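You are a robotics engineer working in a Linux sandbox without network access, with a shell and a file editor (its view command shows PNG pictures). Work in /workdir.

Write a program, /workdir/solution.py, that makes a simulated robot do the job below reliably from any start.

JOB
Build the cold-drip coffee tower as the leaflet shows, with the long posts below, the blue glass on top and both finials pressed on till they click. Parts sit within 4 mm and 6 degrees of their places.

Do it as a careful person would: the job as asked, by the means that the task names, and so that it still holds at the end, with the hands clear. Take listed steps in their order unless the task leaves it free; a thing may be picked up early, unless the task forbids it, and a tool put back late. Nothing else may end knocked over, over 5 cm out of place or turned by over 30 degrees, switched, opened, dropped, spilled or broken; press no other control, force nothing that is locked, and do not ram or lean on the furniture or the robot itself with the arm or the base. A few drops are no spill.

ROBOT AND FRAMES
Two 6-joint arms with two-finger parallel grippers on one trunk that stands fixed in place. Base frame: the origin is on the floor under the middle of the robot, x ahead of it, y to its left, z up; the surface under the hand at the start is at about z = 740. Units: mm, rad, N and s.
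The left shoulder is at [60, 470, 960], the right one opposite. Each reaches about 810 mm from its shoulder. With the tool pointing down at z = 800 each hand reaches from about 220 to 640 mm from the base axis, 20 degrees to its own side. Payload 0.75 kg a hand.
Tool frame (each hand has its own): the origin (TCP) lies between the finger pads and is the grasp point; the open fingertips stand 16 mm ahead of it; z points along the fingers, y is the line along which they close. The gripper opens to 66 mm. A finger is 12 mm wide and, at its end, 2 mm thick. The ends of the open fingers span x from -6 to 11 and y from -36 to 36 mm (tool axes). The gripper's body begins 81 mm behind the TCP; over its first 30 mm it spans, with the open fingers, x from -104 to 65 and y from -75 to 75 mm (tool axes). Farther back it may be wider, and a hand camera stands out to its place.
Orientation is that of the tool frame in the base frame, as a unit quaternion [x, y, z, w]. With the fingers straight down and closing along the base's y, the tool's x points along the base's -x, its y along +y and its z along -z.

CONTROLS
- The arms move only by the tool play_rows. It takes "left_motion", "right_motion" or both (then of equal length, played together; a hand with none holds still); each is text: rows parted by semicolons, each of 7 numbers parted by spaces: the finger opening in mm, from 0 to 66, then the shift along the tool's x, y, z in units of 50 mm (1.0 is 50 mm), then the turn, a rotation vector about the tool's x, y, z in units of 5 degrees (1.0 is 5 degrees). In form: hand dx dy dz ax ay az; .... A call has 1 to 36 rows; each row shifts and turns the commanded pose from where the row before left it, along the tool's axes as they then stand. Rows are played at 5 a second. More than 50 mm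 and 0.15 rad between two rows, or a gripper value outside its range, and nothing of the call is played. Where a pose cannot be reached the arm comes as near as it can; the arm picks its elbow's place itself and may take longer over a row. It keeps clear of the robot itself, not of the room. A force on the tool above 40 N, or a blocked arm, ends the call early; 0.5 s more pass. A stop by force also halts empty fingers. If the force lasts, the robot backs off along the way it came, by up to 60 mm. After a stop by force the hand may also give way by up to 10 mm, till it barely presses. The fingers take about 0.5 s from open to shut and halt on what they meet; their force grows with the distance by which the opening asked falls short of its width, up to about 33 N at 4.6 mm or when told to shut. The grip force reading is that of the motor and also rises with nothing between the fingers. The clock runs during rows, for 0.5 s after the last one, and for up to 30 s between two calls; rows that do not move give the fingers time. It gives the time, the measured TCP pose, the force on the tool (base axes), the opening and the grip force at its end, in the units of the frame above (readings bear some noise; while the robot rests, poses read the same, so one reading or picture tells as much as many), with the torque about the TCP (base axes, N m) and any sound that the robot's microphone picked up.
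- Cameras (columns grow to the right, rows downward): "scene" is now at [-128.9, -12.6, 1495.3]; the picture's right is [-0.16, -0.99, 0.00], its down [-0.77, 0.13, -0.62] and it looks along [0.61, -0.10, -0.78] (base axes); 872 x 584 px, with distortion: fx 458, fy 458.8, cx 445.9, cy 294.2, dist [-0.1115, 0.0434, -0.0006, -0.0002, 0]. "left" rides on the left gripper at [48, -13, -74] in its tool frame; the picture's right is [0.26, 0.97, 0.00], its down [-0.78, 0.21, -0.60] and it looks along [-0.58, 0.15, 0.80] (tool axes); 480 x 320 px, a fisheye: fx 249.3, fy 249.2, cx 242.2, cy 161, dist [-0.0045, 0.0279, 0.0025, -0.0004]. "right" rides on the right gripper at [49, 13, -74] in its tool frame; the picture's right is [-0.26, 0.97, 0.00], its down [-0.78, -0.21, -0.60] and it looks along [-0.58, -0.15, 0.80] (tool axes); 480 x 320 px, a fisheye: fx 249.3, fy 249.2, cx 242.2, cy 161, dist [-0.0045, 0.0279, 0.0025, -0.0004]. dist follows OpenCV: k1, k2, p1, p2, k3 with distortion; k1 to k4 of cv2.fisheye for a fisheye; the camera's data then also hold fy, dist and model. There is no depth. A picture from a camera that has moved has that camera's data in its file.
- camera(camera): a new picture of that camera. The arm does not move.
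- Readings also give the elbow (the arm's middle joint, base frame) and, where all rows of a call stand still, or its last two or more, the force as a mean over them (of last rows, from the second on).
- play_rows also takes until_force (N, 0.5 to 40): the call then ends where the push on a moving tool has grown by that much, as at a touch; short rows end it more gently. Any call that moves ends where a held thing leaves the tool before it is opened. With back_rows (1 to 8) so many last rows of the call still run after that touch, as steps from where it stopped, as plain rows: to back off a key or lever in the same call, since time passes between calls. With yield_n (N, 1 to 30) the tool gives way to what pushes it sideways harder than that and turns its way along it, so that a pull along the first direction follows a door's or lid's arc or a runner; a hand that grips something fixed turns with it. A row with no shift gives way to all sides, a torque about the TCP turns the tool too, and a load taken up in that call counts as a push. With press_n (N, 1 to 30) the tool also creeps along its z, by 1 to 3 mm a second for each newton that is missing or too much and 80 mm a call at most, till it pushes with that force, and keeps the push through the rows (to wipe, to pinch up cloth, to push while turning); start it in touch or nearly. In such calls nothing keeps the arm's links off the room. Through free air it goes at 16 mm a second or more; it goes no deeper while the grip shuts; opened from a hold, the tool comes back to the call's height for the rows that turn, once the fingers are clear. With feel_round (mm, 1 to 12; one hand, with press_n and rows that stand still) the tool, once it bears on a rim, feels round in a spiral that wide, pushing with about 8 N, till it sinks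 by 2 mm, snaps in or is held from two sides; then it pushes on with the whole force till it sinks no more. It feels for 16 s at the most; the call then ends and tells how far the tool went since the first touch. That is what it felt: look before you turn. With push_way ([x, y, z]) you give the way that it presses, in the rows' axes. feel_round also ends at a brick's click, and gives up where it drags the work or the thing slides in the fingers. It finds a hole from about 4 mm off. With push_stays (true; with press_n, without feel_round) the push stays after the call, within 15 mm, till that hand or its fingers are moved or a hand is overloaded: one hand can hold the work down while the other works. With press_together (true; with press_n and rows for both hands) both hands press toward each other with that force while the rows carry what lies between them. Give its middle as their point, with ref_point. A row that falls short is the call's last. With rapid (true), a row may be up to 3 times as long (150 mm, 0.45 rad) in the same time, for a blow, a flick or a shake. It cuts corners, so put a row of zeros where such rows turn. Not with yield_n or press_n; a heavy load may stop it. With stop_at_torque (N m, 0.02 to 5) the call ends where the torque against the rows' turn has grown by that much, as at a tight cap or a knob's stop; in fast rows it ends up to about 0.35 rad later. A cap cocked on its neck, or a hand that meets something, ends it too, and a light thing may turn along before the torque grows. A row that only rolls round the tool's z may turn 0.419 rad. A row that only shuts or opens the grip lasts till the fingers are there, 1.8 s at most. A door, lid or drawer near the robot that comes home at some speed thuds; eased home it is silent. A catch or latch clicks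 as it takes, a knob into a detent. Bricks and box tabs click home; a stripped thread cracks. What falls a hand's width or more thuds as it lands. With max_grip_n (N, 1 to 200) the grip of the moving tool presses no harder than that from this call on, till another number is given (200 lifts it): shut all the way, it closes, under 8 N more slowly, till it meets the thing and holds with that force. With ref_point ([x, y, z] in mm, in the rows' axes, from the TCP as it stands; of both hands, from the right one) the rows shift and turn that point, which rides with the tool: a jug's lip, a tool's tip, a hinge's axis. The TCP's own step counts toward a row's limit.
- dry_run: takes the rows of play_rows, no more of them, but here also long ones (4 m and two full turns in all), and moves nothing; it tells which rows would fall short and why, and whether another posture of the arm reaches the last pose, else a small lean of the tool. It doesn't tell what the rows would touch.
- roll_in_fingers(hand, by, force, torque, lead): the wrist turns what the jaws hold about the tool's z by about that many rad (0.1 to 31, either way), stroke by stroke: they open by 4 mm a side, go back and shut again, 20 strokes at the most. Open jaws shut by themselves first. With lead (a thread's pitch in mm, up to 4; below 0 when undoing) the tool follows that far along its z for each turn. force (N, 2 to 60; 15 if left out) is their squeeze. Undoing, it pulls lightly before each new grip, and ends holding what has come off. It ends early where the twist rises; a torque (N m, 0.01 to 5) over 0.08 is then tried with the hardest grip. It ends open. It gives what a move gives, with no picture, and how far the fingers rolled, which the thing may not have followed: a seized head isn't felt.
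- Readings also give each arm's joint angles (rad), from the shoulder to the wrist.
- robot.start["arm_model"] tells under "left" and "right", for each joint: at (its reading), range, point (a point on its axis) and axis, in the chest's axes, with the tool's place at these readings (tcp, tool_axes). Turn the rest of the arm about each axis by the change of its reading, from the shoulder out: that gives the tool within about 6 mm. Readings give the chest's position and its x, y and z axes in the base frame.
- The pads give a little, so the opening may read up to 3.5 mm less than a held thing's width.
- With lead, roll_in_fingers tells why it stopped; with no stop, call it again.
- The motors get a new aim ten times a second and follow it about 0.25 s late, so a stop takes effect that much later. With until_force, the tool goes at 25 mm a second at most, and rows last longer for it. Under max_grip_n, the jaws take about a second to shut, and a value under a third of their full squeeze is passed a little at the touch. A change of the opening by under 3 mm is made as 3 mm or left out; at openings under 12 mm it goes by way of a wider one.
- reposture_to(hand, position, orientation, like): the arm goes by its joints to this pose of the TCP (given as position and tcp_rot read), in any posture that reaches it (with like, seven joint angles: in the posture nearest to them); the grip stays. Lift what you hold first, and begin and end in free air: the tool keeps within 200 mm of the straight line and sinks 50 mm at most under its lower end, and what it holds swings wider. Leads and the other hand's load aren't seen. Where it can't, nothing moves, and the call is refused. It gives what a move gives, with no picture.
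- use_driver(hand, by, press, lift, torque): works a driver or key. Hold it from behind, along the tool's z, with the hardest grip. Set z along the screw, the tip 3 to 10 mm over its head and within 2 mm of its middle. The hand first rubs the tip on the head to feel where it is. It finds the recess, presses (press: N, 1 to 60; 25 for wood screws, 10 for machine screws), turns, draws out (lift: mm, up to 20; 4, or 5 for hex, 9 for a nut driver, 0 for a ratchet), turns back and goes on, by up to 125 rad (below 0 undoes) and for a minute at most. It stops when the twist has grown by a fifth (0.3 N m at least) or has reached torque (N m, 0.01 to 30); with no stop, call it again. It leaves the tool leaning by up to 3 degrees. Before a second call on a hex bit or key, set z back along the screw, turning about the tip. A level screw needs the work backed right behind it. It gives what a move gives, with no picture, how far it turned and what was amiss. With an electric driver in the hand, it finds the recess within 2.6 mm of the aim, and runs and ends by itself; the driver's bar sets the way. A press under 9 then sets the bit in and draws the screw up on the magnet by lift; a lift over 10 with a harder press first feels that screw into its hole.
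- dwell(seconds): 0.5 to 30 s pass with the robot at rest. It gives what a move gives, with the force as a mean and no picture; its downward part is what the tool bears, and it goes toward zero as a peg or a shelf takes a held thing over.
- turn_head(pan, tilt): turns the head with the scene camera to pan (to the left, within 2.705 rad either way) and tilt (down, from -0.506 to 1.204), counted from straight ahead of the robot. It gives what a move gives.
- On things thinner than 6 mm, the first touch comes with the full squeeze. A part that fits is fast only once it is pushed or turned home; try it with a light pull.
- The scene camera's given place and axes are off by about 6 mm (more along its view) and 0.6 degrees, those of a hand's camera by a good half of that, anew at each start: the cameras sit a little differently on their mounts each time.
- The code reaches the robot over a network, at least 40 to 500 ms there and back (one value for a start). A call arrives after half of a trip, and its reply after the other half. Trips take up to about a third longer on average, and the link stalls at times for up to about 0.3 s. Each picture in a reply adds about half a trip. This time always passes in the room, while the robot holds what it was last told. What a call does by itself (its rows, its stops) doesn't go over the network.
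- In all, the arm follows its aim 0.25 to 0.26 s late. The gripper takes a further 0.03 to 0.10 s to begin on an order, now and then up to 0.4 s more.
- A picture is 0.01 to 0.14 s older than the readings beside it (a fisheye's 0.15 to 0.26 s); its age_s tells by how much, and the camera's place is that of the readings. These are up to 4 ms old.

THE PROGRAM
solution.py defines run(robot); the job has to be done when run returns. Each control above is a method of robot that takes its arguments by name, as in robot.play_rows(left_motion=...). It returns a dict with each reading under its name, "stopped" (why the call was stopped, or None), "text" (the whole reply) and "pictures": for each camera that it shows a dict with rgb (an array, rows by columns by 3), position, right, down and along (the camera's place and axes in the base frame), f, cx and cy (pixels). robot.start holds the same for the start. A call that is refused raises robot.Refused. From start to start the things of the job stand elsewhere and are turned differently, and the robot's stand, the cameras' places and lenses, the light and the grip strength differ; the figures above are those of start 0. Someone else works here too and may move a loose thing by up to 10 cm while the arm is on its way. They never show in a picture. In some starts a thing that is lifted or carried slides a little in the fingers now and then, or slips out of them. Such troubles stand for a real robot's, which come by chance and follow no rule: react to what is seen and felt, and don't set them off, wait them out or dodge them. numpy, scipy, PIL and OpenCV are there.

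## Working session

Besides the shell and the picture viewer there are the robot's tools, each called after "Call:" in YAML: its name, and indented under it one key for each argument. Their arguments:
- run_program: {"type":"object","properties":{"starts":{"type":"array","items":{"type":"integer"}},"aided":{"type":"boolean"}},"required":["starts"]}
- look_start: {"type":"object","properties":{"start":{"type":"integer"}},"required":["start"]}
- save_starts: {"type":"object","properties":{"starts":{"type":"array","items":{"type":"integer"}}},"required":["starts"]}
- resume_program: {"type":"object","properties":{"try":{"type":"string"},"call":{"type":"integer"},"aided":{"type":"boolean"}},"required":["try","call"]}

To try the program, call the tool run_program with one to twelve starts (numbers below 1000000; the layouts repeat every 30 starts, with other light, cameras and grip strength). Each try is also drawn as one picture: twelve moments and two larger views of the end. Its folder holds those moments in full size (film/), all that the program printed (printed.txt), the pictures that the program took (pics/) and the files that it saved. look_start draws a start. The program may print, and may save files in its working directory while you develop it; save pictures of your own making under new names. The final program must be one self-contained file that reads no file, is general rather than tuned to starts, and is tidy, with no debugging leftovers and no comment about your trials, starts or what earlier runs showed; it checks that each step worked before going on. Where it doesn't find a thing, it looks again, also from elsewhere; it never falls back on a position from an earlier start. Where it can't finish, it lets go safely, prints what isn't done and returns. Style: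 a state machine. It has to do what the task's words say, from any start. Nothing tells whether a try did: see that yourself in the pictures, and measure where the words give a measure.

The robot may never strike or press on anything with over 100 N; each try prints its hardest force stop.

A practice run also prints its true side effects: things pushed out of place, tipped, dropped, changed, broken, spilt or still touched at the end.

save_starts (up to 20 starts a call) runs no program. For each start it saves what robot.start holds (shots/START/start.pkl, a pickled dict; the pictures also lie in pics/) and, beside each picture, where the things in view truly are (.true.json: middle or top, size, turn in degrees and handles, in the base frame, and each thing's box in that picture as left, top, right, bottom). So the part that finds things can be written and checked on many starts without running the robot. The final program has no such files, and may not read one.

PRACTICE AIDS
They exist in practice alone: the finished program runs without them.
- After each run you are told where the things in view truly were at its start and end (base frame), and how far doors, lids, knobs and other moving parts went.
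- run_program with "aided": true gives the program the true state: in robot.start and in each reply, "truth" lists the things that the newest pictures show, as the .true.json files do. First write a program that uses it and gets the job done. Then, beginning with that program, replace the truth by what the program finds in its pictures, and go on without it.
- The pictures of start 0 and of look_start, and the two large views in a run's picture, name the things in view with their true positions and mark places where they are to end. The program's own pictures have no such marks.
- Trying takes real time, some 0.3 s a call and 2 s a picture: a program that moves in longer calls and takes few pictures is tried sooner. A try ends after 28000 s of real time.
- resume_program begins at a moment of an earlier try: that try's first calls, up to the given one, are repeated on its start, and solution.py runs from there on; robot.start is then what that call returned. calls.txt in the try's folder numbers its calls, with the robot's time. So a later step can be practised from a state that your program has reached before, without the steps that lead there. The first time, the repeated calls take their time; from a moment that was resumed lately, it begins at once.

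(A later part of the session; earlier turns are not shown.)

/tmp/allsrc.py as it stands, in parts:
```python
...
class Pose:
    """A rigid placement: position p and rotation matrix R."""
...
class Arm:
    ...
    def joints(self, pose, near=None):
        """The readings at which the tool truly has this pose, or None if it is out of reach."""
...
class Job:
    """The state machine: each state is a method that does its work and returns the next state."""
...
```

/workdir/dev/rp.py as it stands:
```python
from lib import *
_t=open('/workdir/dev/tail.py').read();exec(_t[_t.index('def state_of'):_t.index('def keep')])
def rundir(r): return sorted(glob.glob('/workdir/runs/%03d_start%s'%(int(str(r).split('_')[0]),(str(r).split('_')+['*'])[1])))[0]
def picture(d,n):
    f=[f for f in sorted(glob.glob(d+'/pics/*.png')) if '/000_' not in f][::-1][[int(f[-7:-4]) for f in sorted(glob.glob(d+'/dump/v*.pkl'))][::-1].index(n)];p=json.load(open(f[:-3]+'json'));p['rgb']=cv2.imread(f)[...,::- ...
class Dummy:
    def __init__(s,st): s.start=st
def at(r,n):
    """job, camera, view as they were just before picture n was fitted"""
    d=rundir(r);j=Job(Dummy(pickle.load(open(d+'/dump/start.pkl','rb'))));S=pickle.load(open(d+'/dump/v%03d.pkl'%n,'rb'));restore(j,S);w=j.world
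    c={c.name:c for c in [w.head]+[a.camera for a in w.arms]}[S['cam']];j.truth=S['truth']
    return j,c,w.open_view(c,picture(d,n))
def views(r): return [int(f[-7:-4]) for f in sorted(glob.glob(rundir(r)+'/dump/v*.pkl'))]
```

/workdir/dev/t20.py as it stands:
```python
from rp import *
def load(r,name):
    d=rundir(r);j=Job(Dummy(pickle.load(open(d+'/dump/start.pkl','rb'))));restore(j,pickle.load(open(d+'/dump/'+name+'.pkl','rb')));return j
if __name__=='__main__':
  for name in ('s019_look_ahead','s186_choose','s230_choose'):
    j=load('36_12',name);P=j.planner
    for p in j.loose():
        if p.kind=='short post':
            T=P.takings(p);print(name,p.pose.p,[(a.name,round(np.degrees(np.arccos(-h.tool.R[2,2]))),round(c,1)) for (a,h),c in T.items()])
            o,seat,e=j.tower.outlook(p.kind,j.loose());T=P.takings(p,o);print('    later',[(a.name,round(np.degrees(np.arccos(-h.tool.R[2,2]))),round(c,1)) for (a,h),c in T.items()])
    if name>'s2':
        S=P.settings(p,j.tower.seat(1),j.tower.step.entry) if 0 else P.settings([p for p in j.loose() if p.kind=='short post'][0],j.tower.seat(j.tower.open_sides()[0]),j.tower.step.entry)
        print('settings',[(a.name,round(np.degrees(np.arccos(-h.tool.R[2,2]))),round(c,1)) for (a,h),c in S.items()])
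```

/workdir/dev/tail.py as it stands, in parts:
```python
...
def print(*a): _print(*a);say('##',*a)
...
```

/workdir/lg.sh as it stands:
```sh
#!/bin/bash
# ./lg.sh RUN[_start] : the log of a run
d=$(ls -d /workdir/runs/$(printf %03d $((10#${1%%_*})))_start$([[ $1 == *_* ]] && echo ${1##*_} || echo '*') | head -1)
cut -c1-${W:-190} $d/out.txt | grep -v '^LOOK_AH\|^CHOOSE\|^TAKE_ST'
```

```bash
cd /workdir/dev; cat > t23.py <<'E'
from t20 import *
for d in sorted(glob.glob('../runs/036*')+glob.glob('../runs/021*')):
    j=Job(Dummy(pickle.load(open(d+'/dump/start.pkl','rb'))));M=pickle.load(open(d+'/dump/moves.pkl','rb'))
    for m in M:
        a=j.world.arms[m['arm']=='right'];q=m['q0'];Q=[q]
        for p,R in m['poses']:
            r=a.joints(Pose(p,R),q)
            if r is not None: q=r
            Q.append(q)
        Q=np.array(Q)
        if np.abs(Q[:,4]).min()<.2:
            i=np.abs(Q[:,4]).argmin()
            print(d[-8:],m['n'],m['arm'][0],'rows',len(Q),'q4 %.2f..%.2f min %.2f'%(Q[0,4],Q[-1,4],Q[i,4]),'q3 at',Q[max(i-2,0):i+3,3],'end miss',(m['q']-m.get('goal',Q[-1])).round(2))
E
python3 t23.py
```

```text
1_start0 290 r rows 22 q4 0.98..-0.60 min -0.02 q3 at [-0.71 -0.89 -1.07 -1.21 -1.33] end miss [-0.   -0.01  0.   -0.01  0.    0.01]
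1_start0 299 r rows 24 q4 -0.57..0.70 min 0.06 q3 at [-1.48 -1.34 -1.17 -0.98 -0.79] end miss [ 0.    0.01 -0.02 -0.    0.01 -0.  ]
1_start0 360 r rows 17 q4 1.34..-0.46 min -0.01 q3 at [0.24 0.26 0.28 0.3  0.31] end miss [ 0.  0. -0.  0. -0.  0.]
1_start0 369 r rows 22 q4 -0.42..0.46 min -0.04 q3 at [0.13 0.12 0.12 0.11 0.1 ] end miss [ 0.   -0.   -0.01  0.    0.    0.  ]
1_start3 67 r rows 17 q4 0.93..-0.52 min -0.05 q3 at [-0.63 -0.76 -0.89 -1.01 -1.11] end miss [-0. -0.  0.  0. -0. -0.]
1_start3 95 r rows 16 q4 -0.52..-0.30 min 0.01 q3 at [-0.41 -0.25 -0.58 -0.17 -0.11] end miss [ 0. -0.  0.  0.  0. -0.]
1_start3 118 r rows 15 q4 -0.29..0.88 min -0.02 q3 at [-0.02 -0.02 -0.03 -0.03 -0.04] end miss [-0. -0.  0. -0. -0.  0.]
1_start3 386 r rows 22 q4 1.24..-0.51 min 0.00 q3 at [-0.54 -0.61 -0.66 -0.72 -0.77] end miss [ 0.01  0.    0.01  0.04 -0.01 -0.02]
1_start3 396 r rows 21 q4 -0.53..0.78 min 0.00 q3 at [-1.06 -0.98 -0.89 -0.8  -0.69] end miss [-0.   -0.01  0.01  0.   -0.01 -0.  ]
1_start5 9 l rows 12 q4 0.90..-0.50 min -0.07 q3 at [-0.02 -0.01 -0.01 -0.    0.  ] end miss [ 0.   -0.   -0.    0.01 -0.   -0.01]
1_start5 11 l rows 19 q4 -0.49..1.48 min -0.05 q3 at [ 0.   -0.   -0.   -0.01 -0.01] end miss [-0.01  0.    0.    0.   -0.01 -0.  ]
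1_start5 29 l rows 21 q4 1.47..-0.44 min -0.03 q3 at [-0.68 -0.73 -0.77 -0.82 -0.86] end miss [-0.   -0.   -0.01 -0.03  0.01  0.03]
1_start5 46 l rows 18 q4 -0.42..0.47 min 0.02 q3 at [-1.09 -0.98 -0.86 -0.74 -0.6 ] end miss [-0.    0.    0.01 -0.   -0.01  0.  ]
1_start5 555 r rows 18 q4 0.81..-0.25 min -0.00 q3 at [-0.48 -0.45 -0.27 -0.1   0.07] end miss [-0.   -0.   -0.01  0.02  0.01 -0.02]
1_start5 560 r rows 17 q4 -0.24..1.53 min -0.04 q3 at [0.16 0.16 0.14 0.12 0.11] end miss [-0.  0. -0.  0.  0. -0.]
1_start8 28 l rows 22 q4 1.50..-0.54 min 0.03 q3 at [-0.02 -0.02 -0.02 -0.02 -0.02] end miss [ 0.    0.    0.    0.01  0.   -0.  ]
1_start8 42 l rows 18 q4 -0.53..0.68 min -0.04 q3 at [-0.03 -0.02 -0.02 -0.01 -0.  ] end miss [ 0.    0.01 -0.01 -0.01 -0.    0.01]
1_start8 171 l rows 12 q4 0.66..-0.45 min 0.04 q3 at [0.38 0.36 0.35 0.34 0.32] end miss [-0.  0. -0.  0.  0. -0.]
1_start8 180 l rows 16 q4 -0.32..0.47 min 0.02 q3 at [0.26 0.29 0.34 0.38 0.43] end miss [-0.  0. -0. -0.  0.  0.]
6_start1 38 r rows 7 q4 0.31..0.19 min 0.19 q3 at [-0.16 -0.18 -0.19 -0.19 -0.19] end miss [ 0.   -0.02  0.   -0.02 -0.    0.02]
6_start1 41 r rows 9 q4 0.19..0.23 min 0.19 q3 at [-0.21 -0.2  -0.2  -0.19] end miss [ 0.  0. -0. -0.  0. -0.]
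6_start1 44 r rows 7 q4 0.24..0.07 min 0.07 q3 at [-0.25 -0.36 -0.43 -0.43 -0.43] end miss [-0.    0.    0.   -0.07 -0.01  0.06]
6_start1 47 r rows 7 q4 0.08..0.06 min 0.06 q3 at [-0.52 -0.55 -0.56 -0.56 -0.56] end miss [-0.   -0.01 -0.    0.02 -0.01 -0.02]
6_start1 50 r rows 7 q4 0.06..0.06 min 0.05 q3 at [-0.54 -0.55 -0.57 -0.59] end miss [ 0.   -0.01 -0.01  0.03  0.   -0.02]
6_start1 53 r rows 8 q4 0.06..0.09 min 0.06 q3 at [-0.57 -0.55 -0.51 -0.47] end miss [ 0.    0.   -0.    0.01  0.   -0.02]
6_start1 56 r rows 14 q4 0.10..0.05 min 0.03 q3 at [-1.17 -1.35 -1.52 -1.7  -1.88] end miss [-0.    0.   -0.02  0.44  0.   -0.43]
6_start1 59 r rows 10 q4 0.05..0.04 min 0.02 q3 at [-1.69 -1.66 -1.75 -1.87 -1.97] end miss [ 0.   -0.   -0.    0.22  0.01 -0.22]
6_start1 62 r rows 8 q4 0.03..0.05 min 0.03 q3 at [-1.8  -1.86 -1.98] end miss [ 0.    0.   -0.01  0.25  0.   -0.25]
6_start1 65 r rows 3 q4 0.04..0.05 min 0.04 q3 at [-2.   -2.25 -2.25] end miss [ 0.    0.01  0.    0.2  -0.01 -0.2 ]
6_start1 66 r rows 10 q4 0.04..0.17 min 0.04 q3 at [-2.05 -2.13 -2.3 ] end miss [-0.    0.   -0.01  0.01  0.   -0.  ]
6_start1 78 r rows 25 q4 0.17..0.31 min 0.09 q3 at [-2.77 -2.69 -2.51 -2.34 -2.17] end miss [ 0.  0. -0.  0. -0. -0.]
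6_start1 176 r rows 17 q4 1.24..-0.75 min 0.07 q3 at [0.16 0.12 0.08 0.04 0.  ] end miss [ 0.01 -0.    0.    0.02 -0.   -0.01]
6_start1 186 r rows 19 q4 -0.68..0.67 min -0.01 q3 at [0.03 0.06 0.09 0.11 0.15] end miss [ 0.    0.01 -0.01 -0.   -0.   -0.  ]
6_start1 337 r rows 13 q4 0.81..-0.56 min 0.05 q3 at [0.26 0.22 0.18 0.14 0.1 ] end miss [ 0.   -0.01 -0.    0.01 -0.   -0.01]
6_start1 346 r rows 18 q4 -0.41..0.46 min 0.01 q3 at [0.12 0.15 0.18 0.21 0.24] end miss [ 0.   -0.01  0.03  0.01 -0.02 -0.01]
_start10 351 r rows 17 q4 1.26..-0.40 min 0.01 q3 at [ 0.46  0.48  0.3   0.13 -0.05] end miss [-0.    0.01  0.    0.02 -0.01 -0.02]
_start10 361 r rows 17 q4 -0.40..0.55 min 0.01 q3 at [-0.2  -0.11 -0.02  0.06  0.14] end miss [-0.    0.   -0.    0.    0.01 -0.  ]
_start10 405 r rows 16 q4 1.22..-0.51 min 0.08 q3 at [-0.33 -0.25 -0.15 -0.03  0.09] end miss [-0.01  0.   -0.01  0.01  0.01 -0.01]
_start10 415 r rows 30 q4 -0.46..0.63 min -0.04 q3 at [1.66 1.73 1.64 1.53 1.44] end miss [-0.    0.    0.    0.01 -0.   -0.01]
_start11 20 r rows 14 q4 1.47..-0.32 min -0.05 q3 at [-0.17 -0.2  -0.22 -0.25 -0.27] end miss [ 0.    0.   -0.01 -0.    0.    0.  ]
_start11 25 r rows 14 q4 -0.24..0.65 min -0.01 q3 at [-0.42 -0.46 -0.51 -0.55 -0.6 ] end miss [-0. -0.  0. -0. -0. -0.]
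_start11 142 r rows 15 q4 0.87..-0.44 min 0.02 q3 at [0.24 0.3  0.35 0.41 0.45] end miss [-0.01 -0.    0.   -0.   -0.01 -0.  ]
_start11 151 r rows 20 q4 -0.37..0.42 min 0.01 q3 at [1.78 1.67 1.5  1.32 1.14] end miss [-0.    0.   -0.    0.01  0.   -0.01]
_start11 167 r rows 13 q4 0.32..-0.39 min 0.03 q3 at [0.6  0.47 0.33 0.19 0.06] end miss [ 0.01  0.    0.    0.03 -0.   -0.02]
_start11 177 r rows 19 q4 -0.39..0.72 min -0.03 q3 at [-0.5  -0.56 -0.51 -0.46 -0.41] end miss [ 0.    0.   -0.01 -0.    0.01  0.  ]
_start11 210 r rows 14 q4 0.51..-0.52 min -0.05 q3 at [0.06 0.07 0.08 0.09 0.1 ] end miss [-0.    0.01  0.    0.   -0.01  0.  ]
_start11 219 r rows 23 q4 -0.43..0.64 min -0.00 q3 at [0.07 0.07 0.07 0.08 0.08] end miss [-0.   -0.01  0.03  0.01 -0.02 -0.01]
_start11 309 r rows 18 q4 0.99..-0.85 min 0.06 q3 at [-0.32 -0.25 -0.19 -0.12 -0.05] end miss [-0. -0.  0. -0.  0.  0.]
_start11 318 r rows 19 q4 -0.75..0.62 min -0.00 q3 at [-0.34 -0.43 -0.45 -0.39 -0.34] end miss [-0.   -0.01  0.02  0.   -0.01 -0.  ]
_start11 392 r rows 19 q4 0.72..-0.70 min -0.05 q3 at [-0.07 -0.09 -0.11 -0.13 -0.15] end miss [-0.01 -0.   -0.   -0.01  0.    0.01]
_start11 402 r rows 24 q4 -0.63..0.73 min 0.02 q3 at [-0.13 -0.12 -0.1  -0.09 -0.07] end miss [-0.    0.   -0.01 -0.    0.01  0.  ]
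_start12 187 l rows 12 q4 0.78..-0.36 min 0.05 q3 at [ 0.04 -0.08 -0.2  -0.32 -0.44] end miss [ 0.    0.    0.01 -0.01  0.01  0.01]
_start12 191 l rows 5 q4 -0.27..-0.20 min -0.20 q3 at [-0.69 -0.8  -0.89 -0.89] end miss [-0.   -0.    0.01  0.    0.   -0.  ]
_start12 192 l rows 4 q4 -0.20..-0.20 min -0.20 q3 at [-0.89 -0.89 -0.89] end miss [ 0.    0.    0.    0.02 -0.   -0.02]
_start12 194 l rows 9 q4 -0.20..-0.17 min -0.17 q3 at [-1.06 -1.11 -1.13 -1.13] end miss [ 0.    0.   -0.    0.03 -0.   -0.03]
_start12 196 l rows 15 q4 -0.18..-1.01 min -0.18 q3 at [-1.1  -1.06 -0.99] end miss [ 0.    0.01  0.    0.   -0.01 -0.  ]
_start12 204 l rows 20 q4 -1.17..1.51 min 0.04 q3 at [-0.18 -0.16 -0.15 -0.13 -0.11] end miss [-0.    0.01 -0.01  0.    0.   -0.01]
_start13 16 r rows 13 q4 0.95..-0.42 min -0.02 q3 at [-0.53 -0.64 -0.75 -0.86 -0.97] end miss [ 0.    0.   -0.   -0.01  0.    0.01]
_start13 18 r rows 18 q4 -0.41..1.50 min -0.02 q3 at [-0.94 -0.89 -0.83 -0.78 -0.72] end miss [ 0.  0. -0.  0.  0. -0.]
_start13 52 l rows 27 q4 1.47..0.06 min 0.06 q3 at [-0.25 -0.34 -0.38 -0.38 -0.38] end miss [ 0.   -0.   -0.    0.01  0.01 -0.01]
_start13 53 r rows 21 q4 0.56..-0.36 min -0.02 q3 at [0.99 1.1  1.2  1.3  1.38] end miss [ 0.   -0.   -0.    0.01 -0.   -0.01]
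_start13 69 l rows 15 q4 0.07..0.59 min 0.07 q3 at [-0.39 -0.38 -0.35] end miss [-0.   -0.01  0.   -0.   -0.    0.01]
_start13 86 r rows 21 q4 -0.48..0.77 min 0.03 q3 at [1.12 1.02 0.92 0.81 0.69] end miss [ 0.   -0.    0.   -0.   -0.01  0.  ]
_start14 9 l rows 14 q4 0.95..-0.51 min 0.07 q3 at [-0.03 -0.02 -0.01 -0.01  0.  ] end miss [ 0.01 -0.    0.    0.01  0.   -0.01]
_start14 11 l rows 19 q4 -0.50..1.53 min -0.07 q3 at [0.07 0.13 0.17 0.14 0.12] end miss [ 0.01 -0.   -0.   -0.   -0.    0.01]
_start14 20 r rows 15 q4 1.49..-0.36 min 0.00 q3 at [-0.09 -0.1  -0.12 -0.13 -0.15] end miss [ 0.01  0.01 -0.01  0.01 -0.    0.  ]
_start14 29 r rows 19 q4 -0.35..0.56 min 0.01 q3 at [-0.3  -0.28 -0.27 -0.25 -0.23] end miss [ 0. -0.  0.  0. -0. -0.]
_start14 275 r rows 15 q4 1.24..-0.53 min 0.04 q3 at [ 0.15  0.08  0.01 -0.07 -0.13] end miss [ 0.   -0.    0.01  0.01 -0.01 -0.01]
_start14 285 r rows 17 q4 -0.46..0.48 min 0.03 q3 at [-0.24 -0.2  -0.16 -0.13 -0.09] end miss [ 0.01  0.   -0.01 -0.01  0.01  0.01]
_start15 29 r rows 21 q4 0.80..-0.39 min -0.04 q3 at [-0.41 -0.35 -0.29 -0.23 -0.17] end miss [ 0.   -0.    0.   -0.01  0.    0.01]
_start15 37 r rows 13 q4 -0.44..0.49 min -0.06 q3 at [-0.15 -0.19 -0.14 -0.1  -0.06] end miss [-0.    0.   -0.    0.01  0.   -0.01]
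_start15 67 r rows 11 q4 0.72..-0.38 min -0.03 q3 at [0.05 0.05 0.05 0.06 0.05] end miss [-0.    0.    0.   -0.01 -0.    0.01]
_start15 92 r rows 12 q4 -0.38..0.37 min 0.04 q3 at [0.36 0.48 0.6  0.73 0.85] end miss [-0.    0.   -0.01 -0.01  0.    0.01]
_start15 204 r rows 18 q4 1.20..-0.39 min -0.06 q3 at [-0.18 -0.2  -0.23 -0.26 -0.16] end miss [ 0.   -0.    0.   -0.   -0.    0.01]
_start15 214 r rows 21 q4 -0.34..0.52 min -0.02 q3 at [-0.27 -0.25 -0.24 -0.22 -0.21] end miss [ 0.   -0.    0.   -0.01  0.    0.01]
_start15 366 r rows 18 q4 1.00..-0.43 min -0.03 q3 at [-0.21 -0.24 -0.26 -0.22 -0.09] end miss [-0.01 -0.01  0.01 -0.01  0.    0.  ]
_start15 375 r rows 20 q4 -0.46..0.88 min -0.02 q3 at [0.04 0.1  0.16 0.21 0.19] end miss [ 0.   -0.   -0.01 -0.    0.01 -0.  ]
6_start2 16 r rows 12 q4 0.93..-0.31 min 0.07 q3 at [-0.    0.    0.01  0.01  0.02] end miss [-0.   -0.   -0.   -0.01  0.01  0.01]
6_start2 18 r rows 15 q4 -0.30..1.50 min -0.04 q3 at [ 0.01  0.01  0.   -0.   -0.  ] end miss [ 0.02 -0.   -0.01 -0.    0.    0.01]
6_start2 52 r rows 11 q4 0.48..-0.63 min 0.08 q3 at [ 0.07  0.05  0.04  0.02 -0.  ] end miss [ 0.01 -0.   -0.    0.02  0.   -0.  ]
6_start2 90 r rows 14 q4 -0.62..0.70 min 0.00 q3 at [0.16 0.26 0.32 0.26 0.2 ] end miss [ 0.  0. -0. -0.  0.  0.]
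6_start6 16 r rows 14 q4 0.93..-0.49 min -0.04 q3 at [0.03 0.03 0.04 0.04 0.05] end miss [-0.01 -0.    0.01 -0.01 -0.    0.01]
6_start6 18 r rows 18 q4 -0.48..1.52 min -0.02 q3 at [0.02 0.02 0.01 0.01 0.01] end miss [-0.01 -0.    0.    0.   -0.   -0.01]
6_start6 83 l rows 19 q4 1.50..-0.58 min 0.03 q3 at [0.06 0.07 0.08 0.09 0.1 ] end miss [-0.   -0.    0.01  0.   -0.01  0.  ]
6_start6 100 l rows 12 q4 -0.57..0.42 min -0.03 q3 at [-0.07 -0.18 -0.28 -0.36 -0.44] end miss [ 0.    0.    0.   -0.02 -0.    0.02]
6_start6 311 r rows 29 q4 1.58..-0.42 min -0.00 q3 at [-1.11 -1.21 -1.01 -0.83 -0.64] end miss [-0.    0.   -0.01 -0.01  0.   -0.  ]
6_start6 321 r rows 16 q4 -0.36..0.58 min -0.03 q3 at [ 0.16  0.07 -0.02 -0.1  -0.18] end miss [ 0.    0.   -0.   -0.   -0.01  0.  ]
6_start6 397 r rows 20 q4 0.92..-0.45 min 0.02 q3 at [-0.37 -0.41 -0.45 -0.49 -0.38] end miss [ 0.09 -0.24 -0.22 -0.6   0.46  0.62]
6_start6 398 r rows 3 q4 0.02..0.02 min 0.02 q3 at [-0.72 -0.71 -0.71] end miss [ 0.   -0.    0.   -0.01  0.    0.01]
6_start6 400 r rows 8 q4 0.02..-0.45 min 0.02 q3 at [-0.72 -0.65 -0.49] end miss [-0.01 -0.02  0.    0.   -0.01  0.01]
6_start6 409 r rows 20 q4 -0.48..0.84 min -0.00 q3 at [-0.23 -0.21 -0.19 -0.17 -0.15] end miss [ 0.01 -0.   -0.01 -0.01  0.01  0.  ]
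6_start7 148 r rows 15 q4 0.80..-0.35 min 0.01 q3 at [-0.51 -0.64 -0.75 -0.85 -0.94] end miss [ 0.   -0.   -0.01 -0.02  0.01  0.03]
6_start7 157 r rows 21 q4 -0.36..0.82 min -0.02 q3 at [-0.5  -0.32 -0.14  0.04  0.23] end miss [ 0. -0.  0. -0. -0.  0.]
6_start7 173 l rows 11 q4 0.65..-0.42 min -0.02 q3 at [ 0.16  0.06 -0.04 -0.14 -0.24] end miss [-0.   -0.    0.01  0.    0.   -0.  ]
6_start7 182 l rows 13 q4 -0.29..0.46 min -0.06 q3 at [-0.38 -0.32 -0.23 -0.14 -0.04] end miss [-0.    0.01 -0.02  0.01  0.02 -0.01]
6_start7 250 r rows 18 q4 0.97..-1.14 min 0.06 q3 at [ 0.12  0.02 -0.08 -0.18 -0.27] end miss [ 0.01 -0.01  0.    0.01  0.01  0.  ]
6_start7 259 r rows 21 q4 -1.00..0.54 min -0.03 q3 at [-0.14 -0.14 -0.13 -0.13 -0.13] end miss [-0. -0.  0. -0. -0.  0.]
6_start7 311 r rows 17 q4 1.37..-0.55 min 0.03 q3 at [0.06 0.07 0.08 0.09 0.1 ] end miss [ 0.01 -0.    0.    0.01  0.01 -0.  ]
6_start7 320 r rows 24 q4 -0.50..0.55 min 0.01 q3 at [1.22 1.4  1.3  1.2  1.07] end miss [-0.    0.   -0.01 -0.    0.01  0.  ]
6_start7 336 r rows 17 q4 0.45..-0.51 min -0.02 q3 at [0.1  0.08 0.07 0.06 0.05] end miss [-0.    0.    0.    0.   -0.01 -0.01]
6_start7 345 r rows 20 q4 -0.43..0.68 min -0.02 q3 at [0.01 0.02 0.03 0.03 0.04] end miss [-0.    0.01 -0.01  0.01  0.   -0.01]
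6_start9 108 r rows 13 q4 0.87..-0.35 min -0.04 q3 at [0.06 0.05 0.05 0.04 0.07] end miss [-0.   -0.    0.01 -0.01 -0.01  0.  ]
6_start9 132 r rows 23 q4 -0.35..1.10 min -0.01 q3 at [0.9  1.09 1.27 1.37 1.28] end miss [ 0.  0. -0.  0.  0.  0.]
6_start9 224 r rows 16 q4 0.93..-0.36 min -0.02 q3 at [-0.49 -0.57 -0.64 -0.71 -0.64] end miss [ 0.   -0.   -0.01 -0.01  0.   -0.  ]
6_start9 233 r rows 22 q4 -0.36..0.71 min 0.06 q3 at [-0.11 -0.1  -0.08 -0.06 -0.05] end miss [ 0.   -0.    0.   -0.   -0.    0.01]
6_start9 316 r rows 18 q4 1.09..-0.50 min 0.02 q3 at [0.53 0.51 0.39 0.25 0.11] end miss [ 0.01 -0.   -0.   -0.    0.    0.01]
6_start9 326 r rows 18 q4 -0.41..0.61 min 0.05 q3 at [0.12 0.25 0.38 0.5  0.52] end miss [-0.   -0.01  0.01 -0.   -0.    0.  ]
6_start9 379 r rows 15 q4 1.23..-0.41 min -0.07 q3 at [-0.01 -0.02 -0.02 -0.02 -0.03] end miss [-0.   -0.01 -0.   -0.01  0.01  0.01]
6_start9 389 r rows 19 q4 -0.41..0.76 min -0.05 q3 at [-0.09 -0.22 -0.19 -0.17 -0.15] end miss [ 0. -0.  0.  0. -0. -0.]
6_start9 405 r rows 20 q4 0.67..-0.50 min -0.02 q3 at [-0.12 -0.14 -0.16 -0.18 -0.2 ] end miss [ 0.    0.   -0.01 -0.01  0.    0.01]
6_start9 414 r rows 19 q4 -0.41..0.51 min 0.03 q3 at [-0.33 -0.3  -0.27 -0.24 -0.21] end miss [ 0.    0.   -0.    0.01  0.   -0.01]
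```

```bash
cd /workdir; ./lg.sh 36_1 | awk '/^APPROACH \[0\]/,/^APPROACH \[1\]/' | cut -c1-175; ./lg.sh 36_9 | grep -B16 -A22 '^WITHDRAW' | cut -c1-175
```

```text
APPROACH [0] call 19 t 44 real 83 carafe right pitch 50 w 60 side 0 stop None at [ 614.2 -274.   740. ]
   20 52s mv R to [ 584. -241.  819.] err [-0.6  0.3 -1.7] dq [ 2  3  3 -5 -1  0] F [-2  0  2] w 66.1 g 0
   21 look R caraf 96 | err [6.4 1.  0. ] tilt 0 | mean 89 of 3 
   22 54s mv R to [ 599. -257.  800.] err [-0.5 -1.2  0.8] dq [ 0 -4  8 -6  0  5] F [-6 -5  3] w 66.1 g 0
   23 look R caraf 98 | err [6.2 1.1 0. ] tilt 0 | mean 93 of 3 
   24 56s mv R to [ 612. -272.  784.] err [ 0.5 -1.3 -0.4] dq [-2  1  0 -2  0 -1] F [-8 -5  4] w 66.1 g 0
GRASP [0] call 24 t 56 real 101 
   26 60s mv R to [ 614. -272.  808.] err [0.2 0.1 0.7] dq [-1 -4  4  2 -6 -1] F [ 9  6 -6] w 59.7 g 32
   27 look R caraf 98 | err [5.3 2.1 0.4] tilt 0 | mean 91 of 3 
CARRY [0] call 27 t 60 real 109 
   28 64s mv L to [498. 192. 870.] err [-0.7 -0.3  1.8] dq [ 0 -5  2  5  2 -3] F [-5  2  1] w 66.1 g 0
   29 70s mv R to [544.  95. 833.] err [-1.  -1.1  0.7] dq [ 0 -9 13  5 -3 -5] F [ -8 -10   1] w 59.7 g 32
ALIGN [0] call 29 t 70 real 126 
   30 look R caraf 100 off [-2.1 -0.6 29.9] (2.2) sig [0.7 0.7 0.6] lean 1.4 inhand [ 1.1  0.2 -1.9] | err [ 5.2  0.3 -0.6] tilt 0 | mean 99 of 8 
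   31 look L caraf 94 off [-1.4 -0.1 29.8] (1.4) sig [0.5 0.5 0.5] lean 0.7 inhand [ 1.   0.2 -1.6] | err [ 5.4  0.5 -0.7] tilt 0 | mean 98 of 9 
   32 73s mv R to [544.  94. 818.] err [-0.9 -1.6 -2.6] dq [  1  -2   9 -14   1  15] F [-4 -6  2] w 59.7 g 32
   33 look R caraf 100 off [-0.5 -2.1 11.2] (2.1) sig [0.5 0.4 0.4] lean 0.7 inhand [ 1.1  0.2 -1.7] | err [ 6.   0.5 -0.3] tilt 0 | mean 97 of 6 
   34 look L caraf 98 off [-0.4 -1.9 11.2] (2.0) sig [0.4 0.4 0.4] lean 0.5 inhand [ 1.1  0.2 -1.7] | err [ 6.   0.6 -0.3] tilt 0 | mean 96 of 9 
INSERT [0] call 34 t 73 real 140 
   35 77s mv R to [544.  94. 802.] err [0.8 1.7 5.3] dq [  1  -5  -3 -11  -3  13] F [ -8 -10   6] w 59.7 g 32
   36 look R caraf 100 off [0.3 0.6 3.2] (0.6) sig [0.7 0.6 0.5] lean 2.7 inhand [ 1.   0.2 -1.7] | err [ 5.6  1.1 -0.3] tilt 2 | mean 98 of 7 
   37 look L caraf 89 off [0.5 0.7 3.2] (0.9) sig [0.5 0.5 0.5] lean 2.4 inhand [ 0.9  0.2 -1.5] | err [ 5.8  1.1 -0.3] tilt 2 | mean 97 of 9 
   38 80s mv R to [544.  94. 797.] err [ 1.4  2.  10.9] dq [  1 -15   2 -20  -4  20] F [ 4  7 -1] w 59.7 g 32
   39 look R caraf 100 off [0.3 0.7 3.4] (0.7) sig [0.7 0.7 0.5] lean 3.0 inhand [ 0.9  0.2 -1.6] | err [ 5.7  1.4 -0.2] tilt 3 | mean 95 of 8 
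   40 look L caraf 94 off [0.4 0.8 3.3] (0.9) sig [0.5 0.5 0.5] lean 3.0 inhand [ 0.9  0.2 -1.3] | err [ 5.9  1.5 -0.2] tilt 3 | mean 95 of 9 
WITHDRAW [0] call 40 t 80 real 161 
   41 84s mv R to [545.  96. 833.] err [-0.2  0.3  0.1] dq [ 1  0 -1 -1  1 -3] F [ 8 12 -7] w 59.7 g 32
ALIGN [0] call 41 t 84 real 168 
   42 look R caraf 99 off [ 0.2 -0.2 28.6] (0.3) sig [0.7 0.7 0.5] lean 4.6 inhand [ 0.8  0.2 -1.5] | err [5.4 0.4 0. ] tilt 3 | mean 98 of 9 
   43 look L caraf 98 off [ 0.8  0.3 28.7] (0.9) sig [0.5 0.5 0.4] lean 3.7 inhand [ 0.8  0.2 -1.3] | err [ 5.6  0.4 -0.9] tilt 3 | mean 96 of 9 
   44 87s mv R to [543.  93. 818.] err [ 1.  -1.4 -3. ] dq [ -1   4   3 -65  -7  60] F [ 1  4 -3] w 59.7 g 32
   45 look R caraf 99 off [-0.3 -1.  10.2] (1.1) sig [0.5 0.4 0.4] lean 0.2 inhand [ 0.8  0.2 -1.4] | err [ 7.   0.2 -0.3] tilt 1 | mean 97 of 9 
   46 look L caraf 91 off [-0.5 -0.9  9.9] (1.0) sig [0.4 0.4 0.3] lean 0.1 inhand [ 0.9  0.3 -1.4] | err [ 7.7  0.3 -0.6] tilt 1 | mean 90 of 9 finge:55
INSERT [0] call 46 t 87 real 184 
   47 91s mv R to [544.  93. 803.] err [0.8 1.7 5.7] dq [ -1  -6   0  16  -9 -17] F [ 0 -2  2] w 59.7 g 32
   48 look R caraf 99 off [-0.5  1.9  3.5] (1.9) sig [0.7 0.7 0.5] lean 0.2 inhand [ 0.9  0.2 -1.6] | err [6.2 1.3 0. ] tilt 1 | mean 95 of 9 
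   49 look L caraf 95 off [-0.2  2.1  3.4] (2.1) sig [0.5 0.5 0.4] lean 0.6 inhand [ 1.1  0.3 -1.7] | err [ 5.9  1.1 -0.1] tilt 1 | mean 93 of 9 
   50 94s mv R to [545.  93. 798.] err [ 0.9  3.7 11.8] dq [  2 -13  -6  27   0 -23] F [-4 -9 10] w 59.7 g 32
   51 look R caraf 99 off [0.1 2.  5.4] (2.0) sig [0.7 0.7 0.5] lean 3.0 inhand [ 0.8  0.2 -1.6] | err [ 6.3  1.9 -0.2] tilt 2 | mean 95 of 9 
   52 look L caraf 94 off [0.4 2.2 5.3] (2.2) sig [0.5 0.5 0.4] lean 2.7 inhand [ 0.9  0.2 -1.7] | err [ 6.1  1.7 -0.3] tilt 2 | mean 94 of 9 
WITHDRAW [0] call 52 t 94 real 206 
   53 98s mv R to [546.  97. 833.] err [-1.4  0.9 -1.1] dq [  2   2  -2  13   3 -20] F [ 4  9 -7] w 59.7 g 32
ALIGN [0] call 53 t 98 real 211 
   54 look R caraf 100 off [ 0.   2.6 28.2] (2.6) sig [0.8 0.7 0.5] lean 3.4 inhand [ 0.8  0.2 -1.7] | err [ 4.7  0.6 -0.4] tilt 3 | mean 98 of 9 
   55 look L caraf 96 off [ 0.6  3.  28.3] (3.1) sig [0.5 0.5 0.4] lean 3.1 inhand [ 0.7  0.2 -1.4] | err [ 5.   0.7 -0.3] tilt 3 | mean 95 of 9 
   56 104s mv R to [543.  93. 817.] err [ 3.4 -0.5  2.6] dq [   0    2  -18  437    5 -430] F [0 0 1] w 59.7 g 33
   57 look R caraf 93 off [ 8.5 -3.1 18.5] (9.1) sig [0.5 0.4 0.4] lean 0.4 inhand [ 0.7  0.2 -1.5] | err [7.5 2.3 0. ] tilt 1 | mean 96 of 9 
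   58 look L caraf 86 off [ 8.3 -3.2 18.4] (8.9) sig [0.4 0.4 0.3] lean 0.4 inhand [ 0.9  0.2 -1.8] | err [ 7.2  2.1 -0.1] tilt 1 | mean 87 of 9 finge:51
   59 107s mv R to [541.  95. 817.] err [ 0.7 -1.   0.6] dq [   1   -2   -1  221    6 -216] F [-2 -4  5] w 59.7 g 32
   60 look R caraf 99 off [ 1.2 -1.3 14.5] (1.8) sig [0.4 0.4 0.3] lean 0.4 inhand [ 0.8  0.2 -1.8] | err [ 6.4  2.2 -0. ] tilt 1 | mean 97 of 9 
   61 look L caraf 97 off [ 1.1 -1.3 14.4] (1.7) sig [0.4 0.3 0.3] lean 0.2 inhand [ 0.9  0.3 -1.9] | err [ 6.2  2.2 -0.1] tilt 1 | mean 89 of 9 finge:48
INSERT [0] call 61 t 107 real 241 
   62 111s mv R to [541.  95. 801.] err [0.9 0.5 1.3] dq [   2    1  -10  254    1 -248] F [-5 -3  7] w 59.7 g 32
   63 look R caraf 98 off [ 0.2 -0.4 -1. ] (0.5) sig [0.8 0.8 0.6] lean 0.8 inhand [ 1.2  0.3 -2.1] | err [ 6.1  1.6 -0.5] tilt 0 | mean 97 of 9 
   64 look L caraf 97 off [ 0.5 -0.2 -1.2] (0.5) sig [0.6 0.6 0.5] lean 0.2 inhand [ 1.4  0.3 -2.2] | err [ 5.8  1.4 -0.7] tilt 0 | mean 91 of 9 finge:59
RELEASE [0] call 64 t 111 real 252 
   66 116s mv R to [509.  60. 829.] err [1.7 1.2 1.5] dq [ 0  3 -9  9  2 -5] F [ 6  7 -4] w 66.1 g 0
INSPECT [0] call 66 t 116 real 257 
   67 look R caraf 98 | err [5.6 1.1 0.6] tilt 0 | mean 93 of 9 
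   seated carafe [ 0.2 -0.5  0.1] lean 0.1
   68 look S caraf 88 | err [5.4 0.9 0.5] tilt 0 | mean 97 of 15 
APPROACH [1] call 68 t 116 real 267 long post left pitch 30 w 19 side -1 stop None at [599.3 386.8 749.7]
CARRY [0] call 28 t 58 real 110 
   29 64s mv L to [548.   4. 850.] err [ 0.6 -2.5  0.3] dq [  3   7 -14  -2   0   4] F [-4  4  2] w 66.0 g 0
   30 68s mv R to [ 579. -115.  834.] err [-1.7  2.   1.1] dq [ 4 -6  8  2 -6 -1] F [1 1 2] w 58.9 g 33
ALIGN [0] call 30 t 68 real 133 
   31 look R caraf 97 off [-0.4  2.3 30.1] (2.4) sig [0.9 0.6 0.8] lean 0.5 inhand [0.4 0.  0.2] | err [2.3 5.8 0.6] tilt 0 | mean 96 of 6 
   32 look L caraf 95 off [-0.2  2.5 29.5] (2.5) sig [0.5 0.5 0.5] lean 0.4 inhand [ 0.1 -0.   0.7] | err [2.6 7.  0. ] tilt 0 | mean 95 of 8 
   33 71s mv R to [ 578. -116.  820.] err [0.4 0.3 0.9] dq [ 0 -1  0  1 -2 -2] F [2 0 1] w 58.9 g 33
   34 look R caraf 100 off [ 0.5  0.8 15. ] (1.0) sig [0.5 0.4 0.5] lean 0.2 inhand [ 0.2 -0.   0.6] | err [3.4 6.3 0.5] tilt 0 | mean 97 of 4 
   35 look L caraf 97 off [ 0.5  0.8 14.9] (1.0) sig [0.4 0.4 0.4] lean 0.2 inhand [ 0.1 -0.   0.6] | err [3.3 6.4 0.4] tilt 0 | mean 95 of 8 
INSERT [0] call 35 t 71 real 147 
   36 75s mv R to [ 578. -116.  804.] err [0.9 0.7 5.6] dq [ 0 -7 -5  1  8 -2] F [-5 -4  9] w 58.9 g 33
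   37 look R caraf 99 off [0.9 1.1 3.8] (1.4) sig [0.7 0.5 0.7] lean 0.0 inhand [ 0.1 -0.   0.5] | err [2.8 6.6 0.3] tilt 0 | mean 97 of 4 
   38 look L caraf 93 off [0.9 1.1 3.6] (1.5) sig [0.5 0.5 0.5] lean 0.2 inhand [ 0.1 -0.   0.7] | err [2.8 6.7 0.1] tilt 0 | mean 93 of 8 
   39 78s mv R to [ 578. -116.  799.] err [ 1.   0.8 10.2] dq [ -1 -14  -8   4  16  -4] F [-8 -5 18] w 58.9 g 33
   40 look R caraf 99 off [1.  0.9 3.5] (1.3) sig [0.7 0.5 0.7] lean 0.1 inhand [ 0.1 -0.   0.5] | err [3.  6.5 0. ] tilt 0 | mean 97 of 4 
   41 look L caraf 92 off [0.9 0.9 3.4] (1.3) sig [0.5 0.5 0.5] lean 0.3 inhand [ 0.2 -0.   0.7] | err [ 3.   6.5 -0.1] tilt 0 | mean 95 of 8 
WITHDRAW [0] call 41 t 78 real 169 
   42 82s mv R to [ 579. -115.  835.] err [ 0.6 -0.7  1. ] dq [-2 -2  1  2 -1  0] F [ 2  1 -5] w 58.9 g 33
ALIGN [0] call 42 t 82 real 174 
   43 look R caraf 98 off [ 1.5  1.  29.7] (1.8) sig [0.8 0.5 0.7] lean 0.4 inhand [ 0.2 -0.   0.4] | err [2.3 6.3 0.2] tilt 0 | mean 96 of 5 
   44 look L caraf 97 off [ 1.8  1.1 29.9] (2.1) sig [0.5 0.5 0.5] lean 0.5 inhand [ 0.1 -0.   0.6] | err [ 2.6  6.4 -0.6] tilt 1 | mean 95 of 8 
   45 85s mv R to [ 579. -116.  820.] err [-0.4 -1.4 -1.4] dq [-1 -1  6 -1 -2  0] F [-5 -2  1] w 58.9 g 33
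   46 look R caraf 98 off [-0.4 -1.5 12.7] (1.6) sig [0.5 0.4 0.5] lean 0.2 inhand [0.1 0.  0.5] | err [2.7 5.9 0.2] tilt 0 | mean 97 of 4 
   47 look L caraf 98 off [-0.4 -1.5 12.5] (1.6) sig [0.4 0.4 0.4] lean 0.1 inhand [0.1 0.  0.6] | err [2.6 6.  0. ] tilt 0 | mean 95 of 8 
INSERT [0] call 47 t 85 real 191 
   48 88s mv R to [ 578. -116.  804.] err [ 0.8 -0.7  1.6] dq [-2 -2 -3  1  4 -4] F [-6 -4  5] w 58.9 g 33
   49 look R caraf 97 off [ 0.5 -0.7 -0.3] (0.9) sig [0.8 0.5 0.7] lean 0.2 inhand [0.1 0.  0.5] | err [3.5 5.8 0.2] tilt 0 | mean 96 of 4 
   50 look L caraf 93 off [ 0.4 -0.7 -0.3] (0.8) sig [0.5 0.5 0.5] lean 0.1 inhand [0.2 0.  0.4] | err [3.4 5.8 0.2] tilt 0 | mean 92 of 8 
RELEASE [0] call 50 t 88 real 201 
   52 92s mv R to [ 543. -137.  839.] err [2.6 0.3 3.7] dq [-2 -3 -5 -1 -2 -8] F [10  7 -2] w 66.0 g 0
INSPECT [0] call 52 t 92 real 206 
   53 look R caraf 100 | err [3.  6.  0.2] tilt 0 | mean 97 of 5 
   seated carafe [ 0.  -0.3 -0.3] lean 0.2
   54 look S caraf 92 | err [3.  6.  0.2] tilt 0 | mean 97 of 14 
APPROACH [1] call 54 t 92 real 215 long post left pitch 40 w 19 side 1 stop [410. -60. 740.] at [680.4 129.7 749.7]
   55 100s mv L to [645. 143. 882.] err [-0.6  2.  -1.9] dq [ -2  -4  14  -5 -10   1] F [11 -8 -3] w 36.0 g 0
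   56 look L long  97 | err [-0.1  7.8  0.2] tilt 0 | mean 97 of 8 
   57 102s mv L to [663. 136. 859.] err [-1.7  0.2 -0.7] dq [ 2 -3  6 -6  4  2] F [-9  6  0] w 36.0 g 0
   58 look L long  97 | err [-0.4  7.8  0.2] tilt 0 | mean 97 of 7 
```

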